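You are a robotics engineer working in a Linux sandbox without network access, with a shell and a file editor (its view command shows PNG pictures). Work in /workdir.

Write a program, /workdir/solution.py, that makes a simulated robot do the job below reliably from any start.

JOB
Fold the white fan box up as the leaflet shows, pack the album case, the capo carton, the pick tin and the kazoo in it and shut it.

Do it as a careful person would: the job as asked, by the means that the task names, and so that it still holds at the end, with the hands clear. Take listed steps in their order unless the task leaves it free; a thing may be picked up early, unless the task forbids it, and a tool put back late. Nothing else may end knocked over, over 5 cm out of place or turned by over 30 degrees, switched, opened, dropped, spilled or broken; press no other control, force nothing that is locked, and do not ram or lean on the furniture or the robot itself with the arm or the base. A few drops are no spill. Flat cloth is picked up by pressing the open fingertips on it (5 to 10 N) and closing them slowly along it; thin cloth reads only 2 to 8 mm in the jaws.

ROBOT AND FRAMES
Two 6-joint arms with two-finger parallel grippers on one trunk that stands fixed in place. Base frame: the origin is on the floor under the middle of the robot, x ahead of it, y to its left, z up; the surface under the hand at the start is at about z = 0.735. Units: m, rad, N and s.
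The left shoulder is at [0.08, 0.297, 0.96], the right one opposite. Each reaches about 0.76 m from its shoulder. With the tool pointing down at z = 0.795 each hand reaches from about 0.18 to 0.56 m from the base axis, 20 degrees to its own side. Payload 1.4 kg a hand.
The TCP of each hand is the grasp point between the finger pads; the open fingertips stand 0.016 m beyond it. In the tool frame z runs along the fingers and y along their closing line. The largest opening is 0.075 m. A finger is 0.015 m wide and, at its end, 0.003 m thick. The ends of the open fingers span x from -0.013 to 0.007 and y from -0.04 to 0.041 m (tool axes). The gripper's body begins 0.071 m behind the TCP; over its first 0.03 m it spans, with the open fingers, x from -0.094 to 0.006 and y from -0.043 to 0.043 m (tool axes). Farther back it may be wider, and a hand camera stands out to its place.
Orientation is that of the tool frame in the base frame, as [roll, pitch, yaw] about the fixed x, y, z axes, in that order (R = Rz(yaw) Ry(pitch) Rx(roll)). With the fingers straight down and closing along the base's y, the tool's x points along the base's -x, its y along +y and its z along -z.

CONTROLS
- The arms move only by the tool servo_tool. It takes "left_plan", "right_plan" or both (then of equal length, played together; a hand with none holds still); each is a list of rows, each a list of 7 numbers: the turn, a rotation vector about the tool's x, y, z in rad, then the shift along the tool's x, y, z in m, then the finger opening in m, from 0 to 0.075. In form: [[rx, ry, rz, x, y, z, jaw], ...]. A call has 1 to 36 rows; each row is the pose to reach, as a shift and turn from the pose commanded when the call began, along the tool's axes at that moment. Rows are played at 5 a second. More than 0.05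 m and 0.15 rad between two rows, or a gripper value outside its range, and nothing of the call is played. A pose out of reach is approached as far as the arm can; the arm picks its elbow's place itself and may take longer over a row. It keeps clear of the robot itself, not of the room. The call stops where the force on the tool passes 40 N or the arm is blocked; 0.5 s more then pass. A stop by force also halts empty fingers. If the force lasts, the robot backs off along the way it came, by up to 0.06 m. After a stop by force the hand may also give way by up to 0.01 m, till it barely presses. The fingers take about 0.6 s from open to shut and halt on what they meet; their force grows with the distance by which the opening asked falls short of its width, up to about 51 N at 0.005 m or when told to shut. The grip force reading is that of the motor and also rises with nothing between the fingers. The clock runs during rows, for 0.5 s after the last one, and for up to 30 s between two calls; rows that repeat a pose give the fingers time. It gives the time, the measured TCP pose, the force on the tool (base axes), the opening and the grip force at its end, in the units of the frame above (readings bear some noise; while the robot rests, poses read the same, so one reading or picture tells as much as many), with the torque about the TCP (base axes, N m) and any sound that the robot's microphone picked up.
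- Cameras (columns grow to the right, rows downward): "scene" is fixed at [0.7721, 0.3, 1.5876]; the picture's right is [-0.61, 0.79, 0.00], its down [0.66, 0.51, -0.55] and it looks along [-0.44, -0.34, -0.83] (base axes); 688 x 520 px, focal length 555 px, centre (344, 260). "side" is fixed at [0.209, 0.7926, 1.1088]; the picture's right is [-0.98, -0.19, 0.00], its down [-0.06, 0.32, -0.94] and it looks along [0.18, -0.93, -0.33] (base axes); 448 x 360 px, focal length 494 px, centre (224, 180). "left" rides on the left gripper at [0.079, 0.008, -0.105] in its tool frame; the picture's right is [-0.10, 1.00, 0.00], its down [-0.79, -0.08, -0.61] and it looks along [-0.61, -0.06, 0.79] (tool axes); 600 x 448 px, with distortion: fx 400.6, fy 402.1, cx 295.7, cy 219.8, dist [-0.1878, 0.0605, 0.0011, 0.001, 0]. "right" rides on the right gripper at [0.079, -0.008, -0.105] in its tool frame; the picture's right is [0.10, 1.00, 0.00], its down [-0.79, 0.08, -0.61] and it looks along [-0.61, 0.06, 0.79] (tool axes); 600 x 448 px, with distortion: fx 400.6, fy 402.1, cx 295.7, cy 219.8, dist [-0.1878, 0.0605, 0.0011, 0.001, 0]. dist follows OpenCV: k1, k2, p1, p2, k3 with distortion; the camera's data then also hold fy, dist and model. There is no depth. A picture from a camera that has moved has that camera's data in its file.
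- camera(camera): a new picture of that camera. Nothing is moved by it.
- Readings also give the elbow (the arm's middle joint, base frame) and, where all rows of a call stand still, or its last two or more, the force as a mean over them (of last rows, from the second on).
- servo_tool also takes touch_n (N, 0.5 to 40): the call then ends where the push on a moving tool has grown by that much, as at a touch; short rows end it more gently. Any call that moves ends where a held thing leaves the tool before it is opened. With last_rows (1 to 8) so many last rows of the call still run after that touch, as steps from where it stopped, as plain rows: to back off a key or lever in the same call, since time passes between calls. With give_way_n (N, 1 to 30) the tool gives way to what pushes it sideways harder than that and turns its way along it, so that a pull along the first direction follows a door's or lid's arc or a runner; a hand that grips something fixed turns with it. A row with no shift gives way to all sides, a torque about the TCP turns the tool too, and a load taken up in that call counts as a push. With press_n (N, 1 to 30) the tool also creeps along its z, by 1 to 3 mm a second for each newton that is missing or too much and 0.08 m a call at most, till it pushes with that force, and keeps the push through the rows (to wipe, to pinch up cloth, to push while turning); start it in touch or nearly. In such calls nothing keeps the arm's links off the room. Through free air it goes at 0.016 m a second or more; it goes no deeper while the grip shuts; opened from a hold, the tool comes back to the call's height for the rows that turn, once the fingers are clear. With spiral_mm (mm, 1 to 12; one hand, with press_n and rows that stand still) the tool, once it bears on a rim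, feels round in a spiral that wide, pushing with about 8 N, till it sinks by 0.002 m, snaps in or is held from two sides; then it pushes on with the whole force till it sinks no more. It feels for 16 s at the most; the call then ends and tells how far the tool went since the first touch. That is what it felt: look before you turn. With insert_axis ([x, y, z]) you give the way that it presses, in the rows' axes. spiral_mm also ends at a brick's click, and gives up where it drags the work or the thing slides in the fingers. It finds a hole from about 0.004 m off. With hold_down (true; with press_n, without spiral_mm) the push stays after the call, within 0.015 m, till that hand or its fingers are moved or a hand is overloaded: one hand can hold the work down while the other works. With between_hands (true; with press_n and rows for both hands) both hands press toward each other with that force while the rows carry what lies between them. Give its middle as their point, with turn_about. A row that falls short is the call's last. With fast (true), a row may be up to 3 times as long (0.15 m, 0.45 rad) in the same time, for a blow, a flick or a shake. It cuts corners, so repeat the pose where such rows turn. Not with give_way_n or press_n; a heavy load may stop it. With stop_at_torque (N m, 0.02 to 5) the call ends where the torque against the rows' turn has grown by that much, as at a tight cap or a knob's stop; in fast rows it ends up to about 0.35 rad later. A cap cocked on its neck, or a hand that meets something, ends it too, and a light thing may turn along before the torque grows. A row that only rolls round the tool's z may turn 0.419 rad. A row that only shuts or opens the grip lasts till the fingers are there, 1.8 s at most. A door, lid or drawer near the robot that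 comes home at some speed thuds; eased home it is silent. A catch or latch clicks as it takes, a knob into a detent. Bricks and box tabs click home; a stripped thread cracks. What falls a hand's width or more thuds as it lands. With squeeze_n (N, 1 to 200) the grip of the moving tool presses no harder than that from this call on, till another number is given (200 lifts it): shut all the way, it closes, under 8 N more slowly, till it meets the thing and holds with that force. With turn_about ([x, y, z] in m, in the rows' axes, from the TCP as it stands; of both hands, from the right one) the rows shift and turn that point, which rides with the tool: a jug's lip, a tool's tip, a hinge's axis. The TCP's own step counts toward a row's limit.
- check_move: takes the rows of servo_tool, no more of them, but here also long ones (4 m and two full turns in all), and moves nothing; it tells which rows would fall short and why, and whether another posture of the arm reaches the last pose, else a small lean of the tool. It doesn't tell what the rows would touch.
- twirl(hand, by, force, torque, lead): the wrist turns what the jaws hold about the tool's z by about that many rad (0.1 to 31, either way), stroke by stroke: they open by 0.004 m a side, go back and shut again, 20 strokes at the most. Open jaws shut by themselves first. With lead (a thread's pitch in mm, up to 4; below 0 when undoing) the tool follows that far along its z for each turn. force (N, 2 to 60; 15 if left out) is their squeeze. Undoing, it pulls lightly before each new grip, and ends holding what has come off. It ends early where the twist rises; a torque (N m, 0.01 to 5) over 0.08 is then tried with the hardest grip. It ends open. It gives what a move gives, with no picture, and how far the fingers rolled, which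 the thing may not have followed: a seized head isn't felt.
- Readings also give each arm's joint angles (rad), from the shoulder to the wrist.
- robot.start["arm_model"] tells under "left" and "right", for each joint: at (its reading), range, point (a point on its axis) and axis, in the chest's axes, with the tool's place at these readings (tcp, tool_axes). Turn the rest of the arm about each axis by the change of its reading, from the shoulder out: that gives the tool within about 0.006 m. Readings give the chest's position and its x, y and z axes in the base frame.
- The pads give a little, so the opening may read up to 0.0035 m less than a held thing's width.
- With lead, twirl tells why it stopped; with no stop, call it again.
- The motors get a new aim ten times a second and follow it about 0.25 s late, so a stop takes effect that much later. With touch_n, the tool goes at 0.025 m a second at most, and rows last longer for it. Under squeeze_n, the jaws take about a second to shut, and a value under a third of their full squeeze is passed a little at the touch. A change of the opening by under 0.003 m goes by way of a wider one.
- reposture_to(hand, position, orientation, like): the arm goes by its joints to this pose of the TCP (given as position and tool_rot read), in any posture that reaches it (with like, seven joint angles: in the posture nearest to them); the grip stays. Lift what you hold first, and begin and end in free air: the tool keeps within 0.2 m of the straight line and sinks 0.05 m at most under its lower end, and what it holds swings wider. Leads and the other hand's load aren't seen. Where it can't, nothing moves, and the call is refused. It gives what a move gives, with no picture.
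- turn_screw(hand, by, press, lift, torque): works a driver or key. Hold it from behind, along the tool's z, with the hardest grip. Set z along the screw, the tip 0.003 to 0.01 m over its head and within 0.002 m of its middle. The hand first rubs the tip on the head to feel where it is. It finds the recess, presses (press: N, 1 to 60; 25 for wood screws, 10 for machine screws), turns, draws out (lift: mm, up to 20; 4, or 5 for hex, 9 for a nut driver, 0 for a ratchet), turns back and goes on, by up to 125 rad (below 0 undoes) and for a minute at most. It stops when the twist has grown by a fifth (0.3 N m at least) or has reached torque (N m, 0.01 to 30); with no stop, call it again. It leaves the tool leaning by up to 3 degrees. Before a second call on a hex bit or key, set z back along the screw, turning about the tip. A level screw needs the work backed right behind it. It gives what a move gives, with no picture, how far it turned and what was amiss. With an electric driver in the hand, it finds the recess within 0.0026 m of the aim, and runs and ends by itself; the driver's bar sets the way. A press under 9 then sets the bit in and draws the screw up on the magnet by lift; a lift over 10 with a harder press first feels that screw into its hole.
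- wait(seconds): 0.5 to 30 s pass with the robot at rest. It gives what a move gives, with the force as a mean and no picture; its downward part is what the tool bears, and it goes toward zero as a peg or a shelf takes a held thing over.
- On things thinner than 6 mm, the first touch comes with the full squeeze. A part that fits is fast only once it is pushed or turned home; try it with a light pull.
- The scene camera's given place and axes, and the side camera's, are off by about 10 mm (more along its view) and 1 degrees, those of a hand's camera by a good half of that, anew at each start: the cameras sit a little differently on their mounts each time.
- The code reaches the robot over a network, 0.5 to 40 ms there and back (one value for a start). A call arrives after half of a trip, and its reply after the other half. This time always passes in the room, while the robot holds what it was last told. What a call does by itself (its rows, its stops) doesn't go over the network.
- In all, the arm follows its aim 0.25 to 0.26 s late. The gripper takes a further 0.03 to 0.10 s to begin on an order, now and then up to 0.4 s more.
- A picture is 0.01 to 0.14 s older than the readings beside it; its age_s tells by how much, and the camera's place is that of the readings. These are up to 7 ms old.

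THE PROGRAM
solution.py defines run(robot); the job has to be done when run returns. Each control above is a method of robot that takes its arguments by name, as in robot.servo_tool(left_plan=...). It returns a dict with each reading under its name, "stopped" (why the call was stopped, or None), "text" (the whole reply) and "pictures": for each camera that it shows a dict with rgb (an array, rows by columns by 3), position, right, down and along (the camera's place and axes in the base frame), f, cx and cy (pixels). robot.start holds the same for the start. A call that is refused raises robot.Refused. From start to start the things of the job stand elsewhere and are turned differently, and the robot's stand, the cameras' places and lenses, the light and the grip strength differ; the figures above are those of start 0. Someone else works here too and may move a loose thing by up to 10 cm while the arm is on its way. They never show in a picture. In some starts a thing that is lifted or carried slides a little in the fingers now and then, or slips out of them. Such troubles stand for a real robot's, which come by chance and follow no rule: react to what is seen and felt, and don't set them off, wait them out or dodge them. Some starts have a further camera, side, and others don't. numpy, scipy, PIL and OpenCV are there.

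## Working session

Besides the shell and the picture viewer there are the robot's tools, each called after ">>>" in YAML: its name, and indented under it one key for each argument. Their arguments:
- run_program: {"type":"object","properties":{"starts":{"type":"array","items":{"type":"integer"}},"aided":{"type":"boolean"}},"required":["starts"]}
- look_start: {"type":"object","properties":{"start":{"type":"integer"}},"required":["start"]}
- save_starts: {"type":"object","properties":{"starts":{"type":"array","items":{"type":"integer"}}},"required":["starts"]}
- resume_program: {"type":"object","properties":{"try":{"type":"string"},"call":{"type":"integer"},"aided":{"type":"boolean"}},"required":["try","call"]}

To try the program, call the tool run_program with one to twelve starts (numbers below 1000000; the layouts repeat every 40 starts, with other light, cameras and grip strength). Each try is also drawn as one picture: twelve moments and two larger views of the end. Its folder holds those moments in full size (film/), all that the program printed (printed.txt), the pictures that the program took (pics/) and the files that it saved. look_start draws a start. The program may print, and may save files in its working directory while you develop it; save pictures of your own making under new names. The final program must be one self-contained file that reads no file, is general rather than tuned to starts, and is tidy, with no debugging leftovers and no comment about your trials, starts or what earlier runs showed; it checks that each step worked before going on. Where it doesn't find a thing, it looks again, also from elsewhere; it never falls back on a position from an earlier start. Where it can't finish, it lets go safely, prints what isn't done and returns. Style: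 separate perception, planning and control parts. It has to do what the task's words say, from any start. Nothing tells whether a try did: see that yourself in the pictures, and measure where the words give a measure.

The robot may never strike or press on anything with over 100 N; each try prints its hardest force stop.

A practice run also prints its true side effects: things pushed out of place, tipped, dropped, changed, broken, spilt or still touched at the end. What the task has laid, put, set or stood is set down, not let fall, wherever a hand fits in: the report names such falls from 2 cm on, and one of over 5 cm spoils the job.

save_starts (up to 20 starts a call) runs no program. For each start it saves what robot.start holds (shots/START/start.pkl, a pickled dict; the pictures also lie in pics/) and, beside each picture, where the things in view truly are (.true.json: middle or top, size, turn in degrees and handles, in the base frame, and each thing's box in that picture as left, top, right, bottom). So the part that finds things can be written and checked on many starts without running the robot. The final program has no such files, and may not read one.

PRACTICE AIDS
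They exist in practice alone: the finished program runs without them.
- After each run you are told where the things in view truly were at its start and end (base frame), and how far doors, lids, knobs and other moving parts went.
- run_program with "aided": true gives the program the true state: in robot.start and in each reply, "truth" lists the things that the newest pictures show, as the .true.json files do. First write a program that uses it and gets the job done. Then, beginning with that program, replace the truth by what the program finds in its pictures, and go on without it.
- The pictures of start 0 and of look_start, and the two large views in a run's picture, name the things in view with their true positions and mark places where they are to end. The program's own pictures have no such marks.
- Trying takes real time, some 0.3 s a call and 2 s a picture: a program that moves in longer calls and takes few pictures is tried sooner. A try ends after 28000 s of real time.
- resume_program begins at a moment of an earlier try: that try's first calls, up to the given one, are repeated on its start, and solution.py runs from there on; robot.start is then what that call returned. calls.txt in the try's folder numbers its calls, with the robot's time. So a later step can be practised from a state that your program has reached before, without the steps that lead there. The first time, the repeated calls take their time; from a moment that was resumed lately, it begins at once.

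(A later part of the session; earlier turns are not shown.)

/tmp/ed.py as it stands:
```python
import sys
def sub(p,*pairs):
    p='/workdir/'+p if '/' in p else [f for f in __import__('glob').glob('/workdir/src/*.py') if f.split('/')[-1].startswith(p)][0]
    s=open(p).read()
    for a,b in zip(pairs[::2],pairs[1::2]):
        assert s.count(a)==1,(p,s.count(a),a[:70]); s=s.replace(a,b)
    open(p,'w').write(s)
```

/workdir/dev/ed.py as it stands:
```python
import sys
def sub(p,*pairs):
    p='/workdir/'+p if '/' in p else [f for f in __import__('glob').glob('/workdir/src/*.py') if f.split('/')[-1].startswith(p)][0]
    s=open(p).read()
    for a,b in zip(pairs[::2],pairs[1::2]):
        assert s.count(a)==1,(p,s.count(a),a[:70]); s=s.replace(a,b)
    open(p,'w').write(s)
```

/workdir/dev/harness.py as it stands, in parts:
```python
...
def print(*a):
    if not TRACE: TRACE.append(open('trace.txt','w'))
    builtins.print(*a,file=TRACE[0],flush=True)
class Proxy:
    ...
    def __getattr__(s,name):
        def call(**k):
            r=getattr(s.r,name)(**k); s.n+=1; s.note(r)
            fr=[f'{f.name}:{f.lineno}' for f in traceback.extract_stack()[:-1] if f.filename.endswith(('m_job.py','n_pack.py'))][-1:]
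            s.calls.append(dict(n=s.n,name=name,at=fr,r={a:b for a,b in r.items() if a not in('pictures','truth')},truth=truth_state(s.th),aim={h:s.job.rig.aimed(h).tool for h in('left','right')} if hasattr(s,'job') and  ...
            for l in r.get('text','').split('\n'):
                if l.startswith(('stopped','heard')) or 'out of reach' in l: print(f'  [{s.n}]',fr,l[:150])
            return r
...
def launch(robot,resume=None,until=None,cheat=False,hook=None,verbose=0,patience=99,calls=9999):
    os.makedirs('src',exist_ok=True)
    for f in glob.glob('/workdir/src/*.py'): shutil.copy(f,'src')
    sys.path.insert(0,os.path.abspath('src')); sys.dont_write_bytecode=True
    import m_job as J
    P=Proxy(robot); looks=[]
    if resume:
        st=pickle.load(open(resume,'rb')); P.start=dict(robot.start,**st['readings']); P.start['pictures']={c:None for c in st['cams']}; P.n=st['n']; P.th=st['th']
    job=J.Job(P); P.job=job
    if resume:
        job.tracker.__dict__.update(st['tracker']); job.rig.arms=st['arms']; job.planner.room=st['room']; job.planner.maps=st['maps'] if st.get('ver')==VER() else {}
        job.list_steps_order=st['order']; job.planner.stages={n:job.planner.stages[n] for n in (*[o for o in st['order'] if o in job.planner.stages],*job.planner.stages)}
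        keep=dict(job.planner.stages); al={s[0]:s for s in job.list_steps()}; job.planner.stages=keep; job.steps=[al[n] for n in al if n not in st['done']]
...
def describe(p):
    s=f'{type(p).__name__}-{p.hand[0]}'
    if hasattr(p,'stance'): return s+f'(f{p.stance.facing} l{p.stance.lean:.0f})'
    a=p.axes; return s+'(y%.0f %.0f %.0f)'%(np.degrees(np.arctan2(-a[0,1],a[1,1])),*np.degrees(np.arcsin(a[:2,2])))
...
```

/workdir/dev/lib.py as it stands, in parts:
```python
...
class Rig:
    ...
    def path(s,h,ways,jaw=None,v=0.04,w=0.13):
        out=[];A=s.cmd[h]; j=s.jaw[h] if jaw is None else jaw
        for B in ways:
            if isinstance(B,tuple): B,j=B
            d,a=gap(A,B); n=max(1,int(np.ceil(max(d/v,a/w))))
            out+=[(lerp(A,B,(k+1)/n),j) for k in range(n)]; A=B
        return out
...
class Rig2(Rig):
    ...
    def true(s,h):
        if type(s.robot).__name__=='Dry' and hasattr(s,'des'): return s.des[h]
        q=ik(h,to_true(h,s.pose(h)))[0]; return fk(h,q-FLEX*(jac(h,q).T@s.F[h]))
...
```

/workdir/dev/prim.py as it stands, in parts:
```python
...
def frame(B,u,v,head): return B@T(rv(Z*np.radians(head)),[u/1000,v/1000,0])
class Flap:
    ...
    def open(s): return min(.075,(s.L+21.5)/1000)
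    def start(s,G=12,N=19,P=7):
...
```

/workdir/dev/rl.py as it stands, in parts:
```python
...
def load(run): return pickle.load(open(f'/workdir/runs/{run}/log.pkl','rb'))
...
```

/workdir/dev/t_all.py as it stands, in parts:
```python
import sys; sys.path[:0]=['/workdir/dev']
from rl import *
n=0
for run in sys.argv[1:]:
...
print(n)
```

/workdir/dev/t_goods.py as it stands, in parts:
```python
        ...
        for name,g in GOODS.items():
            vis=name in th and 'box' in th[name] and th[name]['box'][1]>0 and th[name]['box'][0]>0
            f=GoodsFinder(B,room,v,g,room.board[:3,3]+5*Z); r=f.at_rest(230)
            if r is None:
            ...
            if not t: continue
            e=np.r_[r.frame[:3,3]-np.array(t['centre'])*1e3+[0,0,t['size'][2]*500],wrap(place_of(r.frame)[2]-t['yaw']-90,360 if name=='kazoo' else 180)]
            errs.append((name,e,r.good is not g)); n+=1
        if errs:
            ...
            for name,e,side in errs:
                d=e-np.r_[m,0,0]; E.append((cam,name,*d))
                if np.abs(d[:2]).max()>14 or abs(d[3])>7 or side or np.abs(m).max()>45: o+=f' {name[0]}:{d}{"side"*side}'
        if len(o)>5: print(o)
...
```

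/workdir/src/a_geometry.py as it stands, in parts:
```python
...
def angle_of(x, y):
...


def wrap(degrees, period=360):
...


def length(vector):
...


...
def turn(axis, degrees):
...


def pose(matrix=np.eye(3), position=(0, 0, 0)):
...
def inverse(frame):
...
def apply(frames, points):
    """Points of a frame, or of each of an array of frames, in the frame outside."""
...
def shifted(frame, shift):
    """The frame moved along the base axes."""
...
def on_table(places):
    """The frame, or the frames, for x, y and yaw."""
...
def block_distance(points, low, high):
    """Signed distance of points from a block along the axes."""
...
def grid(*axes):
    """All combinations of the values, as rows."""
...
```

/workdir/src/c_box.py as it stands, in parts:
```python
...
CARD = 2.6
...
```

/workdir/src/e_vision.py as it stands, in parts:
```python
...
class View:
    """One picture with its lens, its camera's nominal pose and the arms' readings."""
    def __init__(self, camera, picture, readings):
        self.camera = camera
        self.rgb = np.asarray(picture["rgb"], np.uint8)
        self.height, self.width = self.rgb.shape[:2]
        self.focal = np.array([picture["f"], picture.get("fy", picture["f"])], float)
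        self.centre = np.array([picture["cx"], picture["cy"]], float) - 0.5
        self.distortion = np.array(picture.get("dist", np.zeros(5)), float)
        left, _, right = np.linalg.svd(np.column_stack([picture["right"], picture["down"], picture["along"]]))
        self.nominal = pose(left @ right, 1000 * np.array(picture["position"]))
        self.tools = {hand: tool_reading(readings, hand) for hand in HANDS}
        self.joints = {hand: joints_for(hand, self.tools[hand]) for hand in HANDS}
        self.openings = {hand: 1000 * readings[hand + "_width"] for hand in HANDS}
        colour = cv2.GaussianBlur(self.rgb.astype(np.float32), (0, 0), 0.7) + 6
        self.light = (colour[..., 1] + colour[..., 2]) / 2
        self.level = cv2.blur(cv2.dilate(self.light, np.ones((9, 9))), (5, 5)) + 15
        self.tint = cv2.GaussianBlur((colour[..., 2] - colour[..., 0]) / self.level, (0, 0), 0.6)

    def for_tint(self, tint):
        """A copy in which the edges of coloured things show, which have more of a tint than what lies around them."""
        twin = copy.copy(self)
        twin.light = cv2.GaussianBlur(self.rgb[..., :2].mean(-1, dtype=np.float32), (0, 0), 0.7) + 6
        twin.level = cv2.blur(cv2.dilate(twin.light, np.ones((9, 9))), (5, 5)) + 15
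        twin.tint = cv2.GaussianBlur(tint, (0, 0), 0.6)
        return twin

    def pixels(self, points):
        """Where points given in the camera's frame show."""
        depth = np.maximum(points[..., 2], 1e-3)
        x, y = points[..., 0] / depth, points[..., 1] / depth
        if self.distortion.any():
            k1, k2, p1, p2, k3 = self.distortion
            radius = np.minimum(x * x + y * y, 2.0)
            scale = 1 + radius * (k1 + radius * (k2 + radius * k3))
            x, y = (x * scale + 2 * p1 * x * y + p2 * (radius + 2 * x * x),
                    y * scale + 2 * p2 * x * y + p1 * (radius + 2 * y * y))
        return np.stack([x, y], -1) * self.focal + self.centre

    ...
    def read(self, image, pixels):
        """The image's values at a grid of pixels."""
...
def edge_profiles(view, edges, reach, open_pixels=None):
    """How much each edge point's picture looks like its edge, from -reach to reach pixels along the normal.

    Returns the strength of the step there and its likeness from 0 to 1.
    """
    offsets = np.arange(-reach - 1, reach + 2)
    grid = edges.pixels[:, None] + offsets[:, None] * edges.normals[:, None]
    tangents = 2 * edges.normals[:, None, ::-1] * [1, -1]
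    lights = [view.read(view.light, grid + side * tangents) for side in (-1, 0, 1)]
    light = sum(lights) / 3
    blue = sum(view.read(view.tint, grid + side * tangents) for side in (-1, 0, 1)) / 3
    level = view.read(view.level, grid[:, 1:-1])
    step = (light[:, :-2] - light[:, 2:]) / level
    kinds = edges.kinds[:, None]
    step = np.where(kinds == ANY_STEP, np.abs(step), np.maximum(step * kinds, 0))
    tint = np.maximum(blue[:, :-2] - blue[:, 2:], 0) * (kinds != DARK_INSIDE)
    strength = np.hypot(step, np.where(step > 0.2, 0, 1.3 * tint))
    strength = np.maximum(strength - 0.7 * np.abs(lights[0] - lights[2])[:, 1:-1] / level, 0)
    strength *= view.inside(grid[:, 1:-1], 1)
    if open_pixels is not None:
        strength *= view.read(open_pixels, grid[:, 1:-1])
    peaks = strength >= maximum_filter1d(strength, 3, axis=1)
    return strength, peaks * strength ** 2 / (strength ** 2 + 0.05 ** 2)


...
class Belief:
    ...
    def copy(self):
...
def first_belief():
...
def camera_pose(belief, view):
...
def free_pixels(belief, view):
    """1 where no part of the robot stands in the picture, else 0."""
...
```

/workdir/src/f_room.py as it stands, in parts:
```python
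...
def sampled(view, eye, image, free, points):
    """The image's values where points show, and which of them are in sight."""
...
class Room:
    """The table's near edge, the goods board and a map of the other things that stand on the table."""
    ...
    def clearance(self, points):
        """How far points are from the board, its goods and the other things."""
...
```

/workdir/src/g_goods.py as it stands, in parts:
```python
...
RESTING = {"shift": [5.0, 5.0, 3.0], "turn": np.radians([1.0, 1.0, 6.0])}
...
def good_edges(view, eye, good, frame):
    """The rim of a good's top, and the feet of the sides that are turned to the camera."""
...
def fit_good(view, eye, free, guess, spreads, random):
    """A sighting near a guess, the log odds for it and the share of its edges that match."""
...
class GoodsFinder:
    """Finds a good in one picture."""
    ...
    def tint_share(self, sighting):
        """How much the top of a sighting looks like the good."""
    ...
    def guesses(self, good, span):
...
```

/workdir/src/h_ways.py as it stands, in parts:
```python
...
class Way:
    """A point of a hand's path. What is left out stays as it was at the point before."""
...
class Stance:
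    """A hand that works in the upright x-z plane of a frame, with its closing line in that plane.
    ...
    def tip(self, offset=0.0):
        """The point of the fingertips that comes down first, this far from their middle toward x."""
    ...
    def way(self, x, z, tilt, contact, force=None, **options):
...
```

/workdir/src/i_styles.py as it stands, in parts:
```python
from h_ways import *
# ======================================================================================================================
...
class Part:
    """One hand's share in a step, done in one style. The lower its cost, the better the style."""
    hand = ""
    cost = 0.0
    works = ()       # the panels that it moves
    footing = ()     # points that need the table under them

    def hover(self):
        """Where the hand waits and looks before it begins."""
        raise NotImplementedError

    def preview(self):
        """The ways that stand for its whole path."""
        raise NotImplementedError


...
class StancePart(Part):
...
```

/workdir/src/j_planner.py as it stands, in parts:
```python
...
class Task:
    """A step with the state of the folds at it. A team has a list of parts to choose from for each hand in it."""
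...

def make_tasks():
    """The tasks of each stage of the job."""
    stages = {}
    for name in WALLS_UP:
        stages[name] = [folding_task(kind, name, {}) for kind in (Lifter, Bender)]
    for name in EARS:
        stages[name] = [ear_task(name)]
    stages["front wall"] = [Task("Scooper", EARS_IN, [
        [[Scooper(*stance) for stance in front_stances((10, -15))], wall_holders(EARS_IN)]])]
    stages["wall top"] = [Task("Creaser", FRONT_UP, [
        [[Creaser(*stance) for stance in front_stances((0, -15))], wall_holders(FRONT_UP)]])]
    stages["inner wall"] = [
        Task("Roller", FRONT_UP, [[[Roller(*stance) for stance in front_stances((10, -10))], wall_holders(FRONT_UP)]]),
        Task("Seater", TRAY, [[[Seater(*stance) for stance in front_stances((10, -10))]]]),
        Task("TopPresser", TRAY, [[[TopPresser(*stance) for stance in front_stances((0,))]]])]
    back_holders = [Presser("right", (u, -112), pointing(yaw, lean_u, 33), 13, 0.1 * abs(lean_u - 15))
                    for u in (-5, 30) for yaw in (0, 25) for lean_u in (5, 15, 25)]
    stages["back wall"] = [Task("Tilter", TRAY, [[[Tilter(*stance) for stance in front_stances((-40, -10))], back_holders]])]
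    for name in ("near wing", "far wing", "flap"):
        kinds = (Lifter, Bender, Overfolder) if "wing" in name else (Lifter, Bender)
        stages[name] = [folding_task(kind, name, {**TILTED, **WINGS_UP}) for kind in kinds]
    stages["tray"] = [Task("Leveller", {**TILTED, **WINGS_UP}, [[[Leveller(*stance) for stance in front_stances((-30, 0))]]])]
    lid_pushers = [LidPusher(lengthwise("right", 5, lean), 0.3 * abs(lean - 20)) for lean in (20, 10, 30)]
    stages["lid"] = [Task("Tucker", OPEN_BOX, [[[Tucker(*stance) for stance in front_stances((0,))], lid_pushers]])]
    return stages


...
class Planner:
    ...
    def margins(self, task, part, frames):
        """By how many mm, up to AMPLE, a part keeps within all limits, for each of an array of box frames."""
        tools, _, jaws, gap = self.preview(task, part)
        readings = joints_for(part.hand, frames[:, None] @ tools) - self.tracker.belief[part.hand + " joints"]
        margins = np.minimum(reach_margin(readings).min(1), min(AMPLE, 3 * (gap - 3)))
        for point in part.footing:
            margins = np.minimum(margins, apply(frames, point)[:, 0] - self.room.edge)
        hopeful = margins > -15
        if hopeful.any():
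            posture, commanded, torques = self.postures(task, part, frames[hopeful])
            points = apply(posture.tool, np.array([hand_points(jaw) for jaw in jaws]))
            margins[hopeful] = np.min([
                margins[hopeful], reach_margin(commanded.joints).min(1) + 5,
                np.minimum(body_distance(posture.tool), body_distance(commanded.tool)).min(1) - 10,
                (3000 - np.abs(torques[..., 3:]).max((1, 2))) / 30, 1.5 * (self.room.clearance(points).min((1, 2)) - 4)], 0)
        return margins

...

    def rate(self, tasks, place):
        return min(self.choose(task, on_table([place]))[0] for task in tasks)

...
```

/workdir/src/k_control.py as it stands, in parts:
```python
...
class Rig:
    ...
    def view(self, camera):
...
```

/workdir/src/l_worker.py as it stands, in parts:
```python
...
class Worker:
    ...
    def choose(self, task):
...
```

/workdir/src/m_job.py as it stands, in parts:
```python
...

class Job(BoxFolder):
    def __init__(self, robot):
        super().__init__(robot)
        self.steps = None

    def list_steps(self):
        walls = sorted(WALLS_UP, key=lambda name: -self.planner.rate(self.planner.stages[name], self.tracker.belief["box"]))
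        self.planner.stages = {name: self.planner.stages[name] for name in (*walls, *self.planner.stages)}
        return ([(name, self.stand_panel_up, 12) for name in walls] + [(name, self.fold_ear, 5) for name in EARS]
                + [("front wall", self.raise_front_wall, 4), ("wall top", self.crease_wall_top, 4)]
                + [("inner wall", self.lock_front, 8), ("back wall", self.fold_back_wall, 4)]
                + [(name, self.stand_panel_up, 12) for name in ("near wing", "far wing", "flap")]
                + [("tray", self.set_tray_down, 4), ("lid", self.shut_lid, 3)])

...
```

```bash
cd /workdir; cat > dev/t_goods2.py <<'E'
import sys,pickle,json,glob,time,numpy as np,cv2
sys.path.insert(0,'src'); sys.dont_write_bytecode=True
from g_tracker import *
np.set_printoptions(precision=1,suppress=True,linewidth=200)
class R:
    def __init__(s,b): s.board=b
    ground=Room.ground
    def thing_distance(s,p): return 50
rows=[]
for a in sys.argv[1:]:
    s,cam=a.split(':'); st=pickle.load(open(f'shots/{s}/start.pkl','rb')); al={}
    for f in glob.glob(f'shots/{s}/pics/*.true.json'): al.update({t['name']:t for t in json.load(open(f))['things']})
    b=al['goods board']; room=R(on_table([b['centre'][0]*1e3,b['centre'][1]*1e3,b['yaw']+90]))
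    v=View(cam,st['pictures'][cam],st); B=first_belief(); im=v.rgb.copy(); L=[]
    for name,g in GOODS.items():
        f=GoodsFinder(B,room,v,g,room.board[:3,3]+5*Z); L.append(f.likeness*(0.3+0.7*f.free)); o=f'{a} {name[0]}'
        for gs in f.guesses(g,230):
            r,odds,share=fit_good(f.view,f.eye,f.free,gs,RESTING,f.random); o+=f' [{odds:.0f} {share:.2f} {f.tint_share(r):.2f}]'
            for p in good_edges(v,f.eye,g,r.frame).pixels: im[int(p[1]+.5),int(p[0]+.5)]=(255,0,255)
        print(o)
    c=v.pixels(apply(inverse(f.eye),room.board[:3,3])).astype(int); x=int(np.clip(c[0]-130,0,v.width-260)); y=int(np.clip(c[1]-150,0,v.height-300))
    m=np.dstack([L[1]+L[3]+L[0],L[2]+L[3]+L[0],L[2]+L[0]]).clip(0,1)*255
    rows.append(np.vstack([im[y:y+300,x:x+260],m[y:y+300,x:x+260].astype(np.uint8)]))
cv2.imwrite('dev/v/a.png',cv2.resize(np.hstack(rows)[...,::-1],None,fx=1.4,fy=1.4,interpolation=cv2.INTER_CUBIC))
E
python dev/t_goods2.py 31:left 36:left 4:left 10:scene
```

```text
31:left a [1 0.39 1.00] [-3 0.18 0.70] [-2 0.18 0.85]
31:left c [-1 0.33 0.98] [-5 0.21 0.65] [-6 0.11 0.60]
31:left p [-5 0.04 0.74] [-1 0.33 0.35] [0 0.32 0.54]
31:left k [3 0.48 0.65] [-1 0.29 0.75] [-8 0.09 0.53] [-7 0.11 0.59] [-2 0.19 0.59] [-1 0.28 0.46]
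36:left a [-1 0.42 1.00] [-7 0.05 0.65] [-5 0.14 0.43]
36:left c [-0 0.33 0.97] [-3 0.23 0.51] [-5 0.14 0.63]
36:left p [-2 0.20 0.97] [1 0.39 0.65] [-1 0.26 0.78]
36:left k [-2 0.26 0.91] [2 0.47 0.71] [-1 0.34 0.52] [-2 0.24 0.67] [-4 0.26 0.39] [-3 0.23 0.59]
4:left a [13 0.78 1.00] [-7 0.09 0.68] [-0 0.34 0.45]
4:left c [7 0.72 0.99] [2 0.45 0.66] [-3 0.20 0.95]
4:left p [-3 0.16 0.90] [-1 0.34 0.31] [0 0.34 0.59]
4:left k [-2 0.31 0.81] [3 0.53 0.72] [-1 0.33 0.62] [-4 0.16 0.81] [-4 0.27 0.36] [-7 0.09 0.47]
10:scene a [4 0.58 0.98] [0 0.34 0.93] [-2 0.17 0.81]
10:scene c [1 0.36 0.83] [2 0.55 0.80] [-2 0.20 0.62]
10:scene p [3 0.59 0.69] [-2 0.15 0.96] [-2 0.15 0.91]
10:scene k [1 0.40 0.66] [0 0.34 0.61] [-1 0.25 0.54] [-3 0.14 0.53] [0 0.34 0.46] [-0 0.28 0.41]
```

View /workdir/dev/v/a.png

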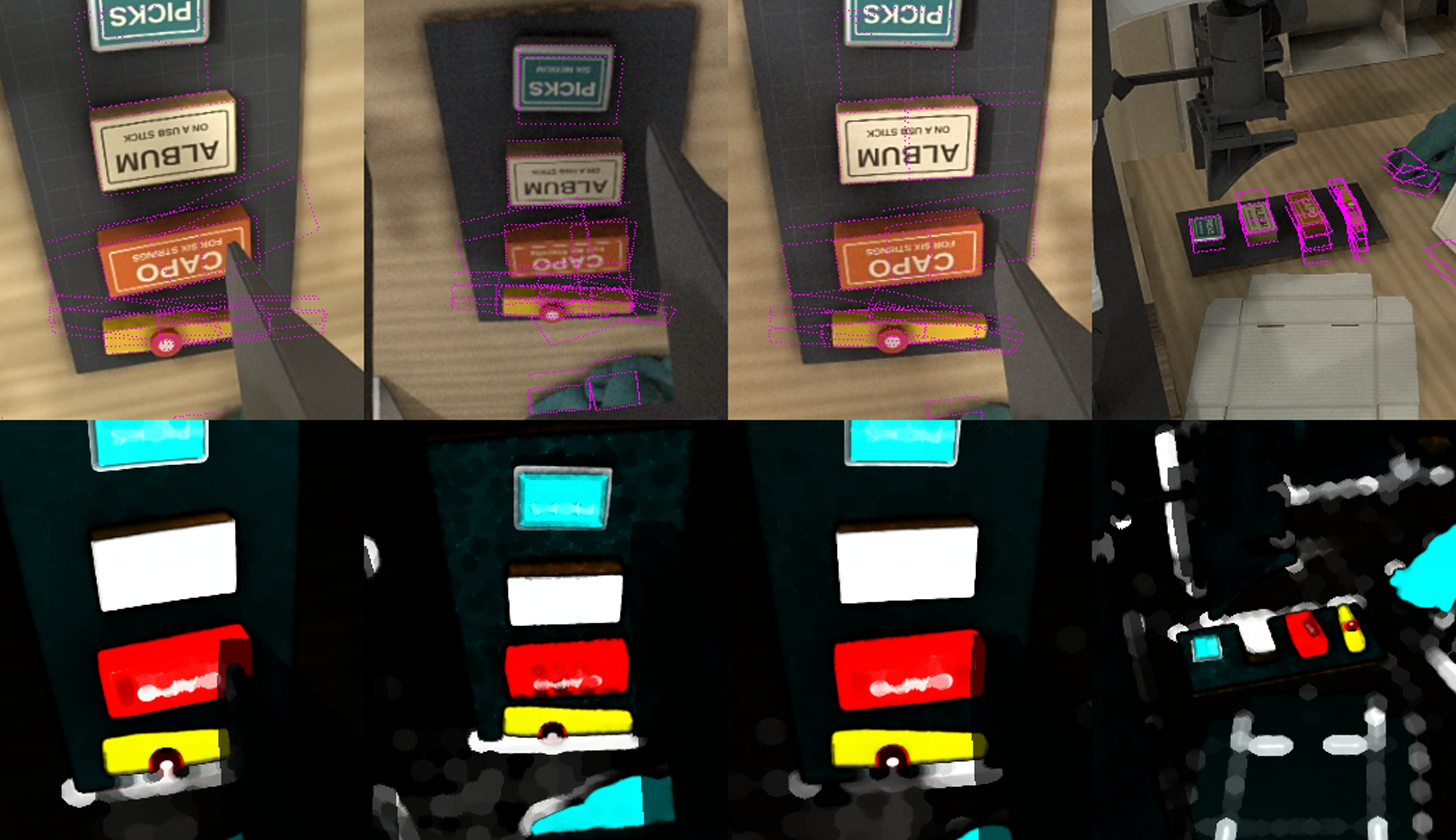

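```bash
cd /workdir; cat > src/d_goods.py <<'E'
from c_box import *
# ======================================================================================================================
# Model of the goods
# ======================================================================================================================


@dataclass(frozen=True)
class Good:
    """A block. Its frame lies under its middle, with x across it and y along it."""
    name: str
    size: tuple
    tint: tuple            # log of red over green and of green over blue
    tint_spread: tuple
    tint_height: float     # of the middle of what has the tint: its top, or its top and sides
    slot: tuple            # u, v and yaw of its place in the box

    @property
    def corners(self):
        return corners((-0.5, -0.5, 0), (0.5, 0.5, 1)) * self.size

    @property
    def place_in_box(self):
        return pose(turn(Z, self.slot[2]), (*self.slot[:2], CARD))


# The slots leave room for the fingers beside each good when they are filled in this order, and for the wings and flap.
GOODS = {good.name: good for good in (
    Good("album case", (44, 80, 20), (0.09, 0.19), (0.11, 0.13), 20, (9, -38, 0)),
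    Good("capo carton", (40, 95, 22), (0.62, 0.55), (0.17, 0.2), 11, (-28, 34, 90)),
    Good("pick tin", (46, 62, 18), (-0.38, 0.05), (0.17, 0.14), 18, (-47, -32, 0)),
    Good("kazoo", (21, 114, 15), (0.27, 1.2), (0.14, 0.35), 7, (56, -6, 0)))}
PACKING_SPACE = ((-84, -87, -10), (84, 68, 52))
E
cat > src/g_goods.py <<'E'
from d_goods import *
from f_room import *
# ======================================================================================================================
# Perception: the goods
# ======================================================================================================================

FINE_CELL = 2.0


@dataclass
class Sighting:
    frame: np.ndarray
    score: float           # how well the patch stands out, from 0 to 1
    is_whole: bool         # whether all of it is in sight


def likeness_image(view, good, scale):
    """From 0 to 1, how much each pixel looks like a good. scale is the pixels to a mm."""
    colour = np.log(cv2.GaussianBlur(view.rgb.astype(np.float32), (0, 0), 0.8) + 8)
    tints = (colour[..., :2] - colour[..., 1:] - good.tint) / good.tint_spread
    likeness = np.exp(-0.25 * (tints ** 2).sum(-1) ** 1.5).astype(np.float32)
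    patch = cv2.getStructuringElement(cv2.MORPH_ELLIPSE, (1 + 2 * int(2 + 3 * scale),) * 2)
    if length(good.tint) > 0.3:
        return cv2.morphologyEx(likeness, cv2.MORPH_CLOSE, patch)
    # A good with the tint of the table and the card is told from them by its dark print on a bright ground.
    ground = cv2.morphologyEx(colour[..., 1], cv2.MORPH_CLOSE, patch)
    bright = np.clip((ground - np.percentile(colour[..., 1], 90) + 0.9) / 0.3, 0, 1)
    printed = np.clip((ground - colour[..., 1] - 0.08) / 0.12, 0, 1) * bright
    likeness = cv2.morphologyEx(likeness * bright * cv2.dilate(printed, patch, iterations=2), cv2.MORPH_CLOSE, patch)
    return cv2.morphologyEx(likeness, cv2.MORPH_OPEN, patch, iterations=2)


def rim_distance(good, points, place):
    """Signed distance of points from the outline of a good at x, y and yaw."""
    half = np.array(good.size[:2]) / 2
    return block_distance((points[..., :2] - place[:2]) @ turn(Z, place[2])[:2, :2], -half, half)


def footprint_filter(good, yaw):
    """Takes the mean within a good's outline, less the mean in a ring around it."""
    steps = FINE_CELL * np.arange(-36, 37)
    distances = rim_distance(good, grid(steps, steps), np.array([0, 0, yaw])).reshape(len(steps), -1)
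    inside, ring = distances < -1, (distances > 4) & (distances < 12)
    return (inside / inside.sum() - ring / ring.sum()).astype(np.float32)


def centred(good, points, values, place):
    """The place of a patch near a rough one, by its middle and its long axis."""
    for _ in range(3):
        weights = np.clip(values - 0.15, 1e-6, 0.5) * (rim_distance(good, points, place) < 8)
        spread = np.cov(points[:, :2].T, aweights=weights)
        yaw = angle_of(spread[1, 1] - spread[0, 0], -2 * spread[0, 1]) / 2
        place = np.r_[np.average(points[:, :2], 0, weights), place[2] + np.clip(wrap(yaw - place[2], 180), -4, 4)]
    return place


def sight_good(belief, view, good, frame, span, is_open=lambda point: True):
    """Looks for a good that stands on the x-y plane of a frame, within a span of its origin, at open points."""
    eye = camera_pose(belief, view)
    likeness = likeness_image(view, good, view.focal[0] / length(eye[:3, 3] - frame[:3, 3]))
    steps = np.arange(-span - 70, span + 71, FINE_CELL)
    cells = grid(steps, steps, [good.tint_height]).reshape(len(steps), len(steps), 3)
    values, seen = sampled(view, eye, likeness, np.ones_like(likeness), apply(frame, cells))
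    seen_free = sampled(view, eye, likeness, free_pixels(belief, view), apply(frame, cells))[1]
    yaws = np.arange(0, 180, 10)
    scores = np.array([cv2.filter2D(values * seen, -1, footprint_filter(good, yaw)) for yaw in yaws])
    best = scores.max(0) * (np.abs(cells[..., :2]).max(-1) <= span) * is_open(apply(frame, cells))
    row, column = np.unravel_index(best.argmax(), best.shape)
    if best[row, column] < 0.4:
        return None
    near = np.linalg.norm(cells - cells[row, column], axis=-1) < 75
    place = np.r_[cells[row, column, :2], yaws[scores[:, row, column].argmax()]]
    place = centred(good, cells[near], (values * seen)[near], place)
    shown = seen_free[near][rim_distance(good, cells[near], place) < 0].mean()
    return Sighting(frame @ pose(turn(Z, place[2]), (*place[:2], 0)), best[row, column], shown > 0.93)


def sight_resting_good(belief, room, view, good, middle, span):
    """The same for a good on the table, on the board or in the box, near a point."""
    plane = pose(position=(*middle[:2], room.ground(middle)))
    sighting = sight_good(belief, view, good, plane, span, lambda points: room.thing_distance(points) > 0)
    if sighting:
        sight = apply(sighting.frame, good.tint_height * Z) - camera_pose(belief, view)[:3, 3]
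        rise = room.ground(sighting.frame[:3, 3]) - plane[2, 3]
        sighting.frame = shifted(sighting.frame, sight / sight[2] * rise)
    return sighting
E
PYTHONPATH=dev python - <<'E'
from ed import sub
s=open('/workdir/src/e_vision.py').read()
a=s.index('    def for_tint'); b=s.index('    def pixels(self')
open('/workdir/src/e_vision.py','w').write((s[:a]+s[b:]).replace('self.tint = ','self.blueness = ').replace('view.tint','view.blueness'))
sub('dev/t_goods.py','f=GoodsFinder(B,room,v,g,room.board[:3,3]+5*Z); r=f.at_rest(230)','r=sight_resting_good(B,room,v,g,room.board[:3,3],230)',
"360 if name=='kazoo' else 180)]","180)]","r.good is not g","f' s{r.score:.2f} w{r.is_whole:d}'","or side or","or",'{"side"*side}','{side}',"E.append((cam,name,*d))","E.append((cam,name,*d,float(side[2:6])*10))","return 50","return 50+0*p[...,0]",
"and th[name]['box'][0]>0","and th[name]['box'][0]>0 and cam=='left'")
E
time python dev/t_goods.py
```

```text
0 l p:[ 1.1  3.3  0.  -7.3] s0.51 w0
1 s a:[  2.   -0.3   0.  -22.5] s0.68 w0 p:[-6.2 11.5  0.  -8.1] s0.43 w0
2 s a:[ 2.  30.9  0.  -5.7] s0.80 w1 c:[ -2.2 -17.    0.    0.2] s0.69 w1
3 l p:[354.2 117.3  -9.  -77. ] s0.49 w0
3 s a:[ -18.1 -188.4   -9.    36. ] s0.42 w1
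4 l p:[359.1  51.8  -9.   47. ] s0.60 w0
7 s a:[  1.1  -2.    0.  -13. ] s0.64 w0
9 s a:[ 1.2 13.4  0.   1.4] s0.81 w1 c:[-1.2 -0.3  0.  -0.3] s0.77 w1 p:[ 3.6  0.3  0.  -2.3] s0.65 w1 k:[-4.9 -7.5  0.   0.5] s0.65 w1
10 l p:[357.4  66.3  -9.  -86.9] s0.56 w0
10 s a:[ 0.9 17.6  0.  -0.3] s0.80 w1 c:[-0.9 -4.1  0.  -1.9] s0.69 w1 p:[ 1.5  4.1  0.  -0.4] s0.62 w1 k:[-2.  -6.8  0.  -0.8] s0.62 w1
13 l p:[352.3  59.9  -9.   -1.5] s0.54 w0
13 s a:[  2.3  -0.3   0.  -17.7] s0.67 w0 p:[354.3  41.   -9.   37.3] s0.42 w1
15 l p:[350.1  64.1  -9.    7.1] s0.56 w1
16 s a:[ 1.1 31.7  0.   2.1] s0.78 w0
17 s a:[-189.3  192.1   -9.     1.3] s0.55 w0 c:[  3.3 -21.3   0.  -39.6] s0.59 w0
18 l p:[347.8  92.5  -9.    0. ] s0.56 w0
18 s a:[-0.4 34.6  0.   2.3] s0.80 w1
22 s a:[  0.2  -6.7   0.  -19.1] s0.50 w0
24 s a:[ 0.9 20.1  0.  -4. ] s0.82 w0 c:[ -4.6 -18.5   0.    4.4] s0.72 w0
26 l p:[359.6 115.1  -9.   -8. ] s0.42 w1
26 s a:[-4.  21.4  0.   3. ] s0.73 w0 c:[  6.3 -24.    0.  -46.3] s0.45 w0 p:[ 1.3 15.3  0.  -3.7] s0.72 w0 k:[ -1.3 -15.3   0.    1.6] s0.49 w0
27 s a:[ 251.5 -165.    -9.   -39.2] s0.43 w1
30 l p:[353.3  95.5  -9.   -8. ] s0.43 w0
31 l c:[-1.6  1.2  0.  12.6] s0.82 w0 p:[372.4  36.3  -9.   66.4] s0.49 w0
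31 s a:[ 1.1 25.3  0.  -4.8] s0.76 w1
32 s p:[364.7   2.1  -9.   52. ] s0.53 w0
33 s a:[  0.2  -1.5   0.  -15.2] s0.69 w0
36 s p:[ 4.4  2.3  0.  -8. ] s0.48 w1
39 l p:[346.7  78.1  -9.   -7. ] s0.48 w1
225 0 0.5207834243774414
left album case 30 [-0.4  0.2  0.  -0.9  9.4] [2.2 2.2 0.  3.3 0.5]
left capo carton 30 [ 0.2 -0.4  0.  -0.1  8.2] [1.9 1.3 0.  4.  1.2]
left pick tin 28 [ 4.3  3.9  0.  -0.5  6. ] [348.6  61.5   9.    7.5   1.6]
left kazoo 30 [-1.6 -1.8  0.  -2.1  7.9] [5.  4.2 0.  3.7 0.4]
scene album case 27 [0.9 1.8 0.  1.2 8. ] [ 1.7 27.9  0.  16.   1.8]
scene capo carton 28 [-0.6 -0.7  0.  -0.   6.8] [2.9 8.3 0.  3.5 1. ]
scene pick tin 24 [ 0.1  3.2  0.  -0.   6.8] [3.7 6.3 0.  4.8 1.6]
scene kazoo 28 [-0.2 -3.1  0.  -0.6  6.5] [2.3 4.4 0.  1.7 1. ]
real	0m33.062s
user	0m32.395s
sys	0m0.511s
```

```bash
cd /workdir; PYTHONPATH=dev python - <<'E'
from ed import sub
sub('d_','''    slot: tuple  ''','''    ink: float             # by how much its print is at least brighter than the ground, as a log
    slot: tuple  ''','20, (9, -38','20, -0.1, (9, -38','11, (-28','11, 0.2, (-28','18, (-47','18, 0.25, (-47','7, (56','7, 0, (56')
sub('g_go','''    if length(good.tint) > 0.3:
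        return cv2.morphologyEx(likeness, cv2.MORPH_CLOSE, patch)
    # A good with the tint of the table and the card is told from them by its dark print on a bright ground.
    ground = cv2.morphologyEx(colour[..., 1], cv2.MORPH_CLOSE, patch)
    bright = np.clip((ground - np.percentile(colour[..., 1], 90) + 0.9) / 0.3, 0, 1)
    printed = np.clip((ground - colour[..., 1] - 0.08) / 0.12, 0, 1) * bright
    likeness = cv2.morphologyEx(likeness * bright * cv2.dilate(printed, patch, iterations=2), cv2.MORPH_CLOSE, patch)
    return cv2.morphologyEx(likeness, cv2.MORPH_OPEN, patch, iterations=2)
''','''    if good.ink:
        green = colour[..., 1]
        ground = cv2.morphologyEx(green, cv2.MORPH_OPEN if good.ink > 0 else cv2.MORPH_CLOSE, patch)
        bright = np.clip((np.maximum(ground, green) - np.percentile(green, 90) + 0.9) / 0.3, 0, 1)
        printed = np.clip((green - ground) / good.ink - 0.7, 0, 1) * bright
        likeness *= cv2.dilate(printed, patch, iterations=2) * (bright if good.ink < 0 else 1)
    likeness = cv2.morphologyEx(likeness, cv2.MORPH_CLOSE, patch)
    return cv2.morphologyEx(likeness, cv2.MORPH_OPEN, patch, iterations=2) if good.ink < 0 else likeness
''')
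sub('i_','''    footing = ()     # points that need the table under them
''','''    footing = ()     # points that need the table under them
    at_goods = False  # whether it may go among the goods on their board
''','from h_ways import *','from d_goods import *\nfrom h_ways import *')
open('/workdir/src/i_styles.py','a').write('''

class Handler(StancePart):
    """Takes a good across its width, or sets it down. The stance's frame is that of the good at rest.

    The fingertips reach down to what it lies on, so its underside stays level with them.
    """
    at_goods = True
    SQUEEZE = 20

    def __init__(self, good, stance, tilt, spare):
        super().__init__(stance, 0.3 * abs(stance.lean - 15) + 0.6 * abs(tilt))
        self.good, self.tilt, self.opening = good, tilt, min(WIDEST, good.size[0] + spare)

    def moved(self, shift):
        """The same with a shift in the box frame."""
        twin = copy.copy(self)
        StancePart.__init__(twin, replace(self.stance, frame=shifted(self.stance.frame, shift)), self.cost)
        return twin

    def at(self, height, force=None, **options):
        """With the lower fingertip at a height."""
        return self.way(0, height + self.good.size[0] / 2 * abs(sin(self.tilt)), self.tilt, self.tip(), force, **options)

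    def hover(self):
        return self.at(100, jaw=self.opening, pushes=[])

    def approach(self):
        return [self.at(self.good.size[2] + 22, stride=15), Way(rows=2)]

    def touch_down(self):
        return [self.at(4, stride=8), self.at(0, (0, -1.2), rows=2), Way(rows=2)]

    def close(self):
        return [Way(jaw=0, rows=7)]

    def lift(self, height):
        return [self.at(3, (0, 0), rows=2), self.at(height, stride=12)]

    def let_go(self, width):
        opening = max(width, self.good.size[0]) + 6
        return [Way(jaw=opening, rows=4), self.at(3, (0, 0), rows=2), self.at(30, stride=8), self.at(100)]

    def preview(self):
        return [self.hover(), self.at(0, (0, -1.2))]
''')
sub('j_','''    lid_pushers = [''','''    for name, good in GOODS.items():
        stages[name] = [placing_task(good, "left")]
    lid_pushers = [''','''def make_tasks():''','''def handlers(good, hand, frame, leans, tilts, spare):
    return [Handler(good, Stance(hand, frame, facing, lean), tilt, spare)
            for facing in (-1, 1) for lean in leans for tilt in tilts]


def placing_task(good, hand):
    parts = handlers(good, hand, good.place_in_box, (15, 22, 29, 8, 0), (0, -6, 6, -12, 12, -18, 18), 6)
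    return Task(f"Handler {hand} {good.name}", OPEN_BOX, [[parts]])


def picking_task(good, frame, placer):
    """For a good at a frame in the box frame. It's taken with the lean that it's set down with, or nearly so."""
    in_box = block_distance(frame[:3, 3], *PACKING_SPACE) < 0
    parts = handlers(good, placer.hand, frame, placer.stance.lean + np.array([0, -8, 8]), range(-36, 37, 6), 14 if in_box else 26)
    for part in parts:
        part.cost = 0.5 * abs(part.tilt) + abs(part.stance.lean - placer.stance.lean)
    return Task("Picker", OPEN_BOX, [[parts]])


def make_tasks():''','''            margins[hopeful] = np.min([
''','''            clearance = (self.room.thing_distance if part.at_goods else self.room.clearance)(points)
            margins[hopeful] = np.min([
''','1.5 * (self.room.clearance(points).min((1, 2)) - 4)','1.5 * (clearance.min((1, 2)) - 4)',
'''    def rate(self, tasks, place):''','''    def plan_handling(self, good, frame):
        """The best parts to pick a good from a frame and to set it into its slot; none if no hand can do both."""
        box, options = self.tracker.box, [(0.0, ())]
        for task in (self.stages[good.name][0], placing_task(good, "right")):
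            parts = task.teams[0][0]
            for lean in {part.stance.lean for part in parts}:
                placing = replace(task, teams=[[[part for part in parts if part.stance.lean == lean]]])
                worth, (placer,) = self.choose(placing, box[None])
                if worth > 0:
                    other, (picker,) = self.choose(picking_task(good, inverse(box) @ frame, placer), box[None])
                    options.append((min(worth, other) * (1 + 0.02 * (worth + other)) if other > 0 else other, (picker, placer)))
            if max(worth for worth, _ in options) > 0:
                break
        return max(options, key=lambda option: option[0])[1]

    def rate(self, tasks, place):''')
s=open('/workdir/src/m_job.py').read()
i=s.index('# ======================================================================================================================\n# The job')
open('/workdir/src/m_fold.py','w').write(s[:i].rstrip()+'\n')
open('/workdir/src/o_job.py','w').write('from m_fold import *\nfrom n_pack import *\n'+s[i:])
import os; os.remove('/workdir/src/m_job.py')
sub('o_','class Job(BoxFolder):','class Job(BoxFolder, Packer):','''[("tray", self.set_tray_down, 4), ("lid", self.shut_lid, 3)])''','''[("tray", self.set_tray_down, 4)] + [(name, self.pack, 6) for name in GOODS]
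                + [("lid", self.shut_lid, 3)])''')
sub('dev/harness.py','import m_job as J','import o_job as J',"('m_job.py','n_pack.py')","('m_fold.py','n_pack.py','o_job.py')",
"    if hasattr(p,'stance'): return s+f'(f{p.stance.facing} l{p.stance.lean:.0f})'","    if hasattr(p,'stance'): return s+f'(f{p.stance.facing} l{p.stance.lean:.0f}'+(f' t{p.tilt})' if hasattr(p,'good') else ')')")
E
grep -l m_job dev/*.py; sed -i 's/m_job/o_job/' dev/dry2.py dev/rl.py dev/lc.py dev/t_all.py dev/x_mid.py; cat dev/dry2.py; python dev/t_goods.py | grep -v " s "
```

```text
dev/dry2.py
dev/lc.py
dev/probe.py
dev/rl.py
dev/t_probe.py
dev/x_mid.py
dev/x_roll.py
"""dry run: ideal robot, expectations come true"""
import sys,pickle,time,traceback; sys.path[:0]=['/workdir/src','/workdir/dev']
import o_job as J
from o_job import *
from harness import describe
np.set_printoptions(precision=0,suppress=True,linewidth=200)
rooms=pickle.load(open('/workdir/dev/rooms.pkl','rb'))
class Fake:
    Refused=ValueError
    def __init__(s,k):
        s.start=pickle.load(open(f'/workdir/shots/{k}/start.pkl','rb')); s.n=0; s.warn={}
    def reply(s):
        r=dict(stopped=None,text='heard: click',time=0); s.n+=1
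        for h in HANDS:
            a=s.job.rig.arms[h]; M=Posture(h,a.joints).tool
            r.update({h+'_position':M[:3,3]/1000,h+'_tool_rot':Rotation.from_matrix(M[:3,:3]).as_euler('xyz'),h+'_width':s.width(h,a)/1000,h+'_grip_force':40})
        return r
    def width(s,h,a):
        f=[x.name for x in traceback.extract_stack()]
        return 67 if 'lift_flat' in f else 50 if 'overfold' in f else max(a.jaw,2.4)
    def servo_tool(s,**k):
        rig=s.job.rig; where=[x.name for x in traceback.extract_stack() if x.filename.endswith(('o_job.py','l_worker.py'))and x.name not in('do',)][-1]
        Q={}
        for h in HANDS:
            if h+'_plan' in k:
                rows=np.array(k[h+'_plan']); assert len(rows)<=36 and np.isfinite(rows).all()
                M=np.array([s.cmd[h]@pose(rotation(r[:3]),r[3:6]*1000) for r in rows]); 
                for A,B in zip([s.cmd[h],*M],M): d,a=separation(A,B); assert d<50 and a<8.59,(d,a)
                s.cmd[h]=M[-1]; Q[h]=joints_for(h,M)
        n=len(next(iter(Q.values())))
        P={h:Posture(h,Q[h] if h in Q else np.tile(joints_for(h,s.cmd[h]),(n,1))) for h in HANDS}
        for key,v,lim in [('arms',arm_distance(P['left'],P['right']).min(),12)]+[(w+h[0],v,l) for h in Q for w,v,l in(('plate',body_distance(P[h].tool).min(),8),('reach',reach_margin(Q[h]).min(),-4))]:
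            if v<lim: s.warn[where+':'+key]=min(round(v),s.warn.get(where+':'+key,99))
        return s.reply()
    def wait(s,**k): return s.reply()
    def reposture_to(s,hand,position,orientation):
        M=pose(Rotation.from_euler('xyz',orientation).as_matrix(),np.array(position)*1000); s.__dict__.setdefault('cmd',{})[hand]=M; s.job.rig.arms[hand].joints=joints_for(hand,M); return s.reply()
def dry(k,verbose):
    F=Fake(k); job=Job(F); F.job=job; room,tr=rooms[k]; out=[]; t=time.time(); pics=[0]
    def view(c): pics[0]+=1
    job.rig.view=view; job.tracker.correct=lambda v,d=():True; job.tracker.fit_fingers=lambda v:None
    def find(*sp): job.tracker.belief.reset('box',tr,1)
    job.find_box=find
    def mr(v): job.planner.room=room
    job.map_room=mr
    carry=job.carry
    def carried(g): carry(g); out.append('>%.0f,%.0f,%.0f'%tuple(job.tracker.belief['box']))
    job.carry=carried; ins=job.insist
    def step(n,s,tr_): out.append('|'+''.join(w[0] for w in n.split())); ins(n,s,tr_)
    job.insist=step; gr=job.get_ready
    def ready(task):
        w,p=job.choose(task); d=' '.join(map(describe,p))+' %.0f'%w
        if (verbose or w<8) and d!=out[-1]: out.append(d)
        return gr(task)
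    job.get_ready=ready
    if hasattr(J,'Goods'): import dry_goods; dry_goods.patch(job,J,k)
    try: job.work()
    except (Unfinished,Interrupted) as e: out.append('FAIL '+str(e))
    print(k,'e%.0f by%.0f'%(room.edge,room.board[1,3]),tr,' '.join(out),F.warn,'calls',F.n,'pics',pics[0],'t%.0f'%(time.time()-t),flush=True)
if __name__=='__main__':
    for k in sys.argv[2:]: dry(int(k),int(sys.argv[1]))
0 l p:[ 0.4  3.   0.  -7.1] s0.50 w0
31 l c:[-0.1  3.8  0.  11.2] s0.90 w0
216 0 0.5570542812347412
left album case 30 [-1.1  0.3  0.  -0.9  9.4] [1.8 2.2 0.  3.3 0.5]
left capo carton 30 [1.8 0.  0.  0.  9.3] [2.7 1.6 0.  3.6 0.4]
left pick tin 23 [1.6 0.9 0.  0.  6.6] [5.3 5.4 0.  3.  1.8]
left kazoo 30 [-2.1 -1.4  0.  -2.1  7.9] [5.5 4.7 0.  3.7 0.4]
scene album case 27 [0.1 1.1 0.  1.  7.8] [ 2.2 20.9  0.  15.9  2. ]
scene capo carton 27 [0.  2.5 0.  0.  6.4] [ 2.9 11.2  0.   2.9  1.9]
scene pick tin 21 [ 0.7 -0.3  0.  -3.1  6.9] [2.8 5.6 0.  3.4 1.5]
scene kazoo 28 [-0.6 -6.   0.  -0.6  6.5] [3.6 9.8 0.  1.7 1. ]
```

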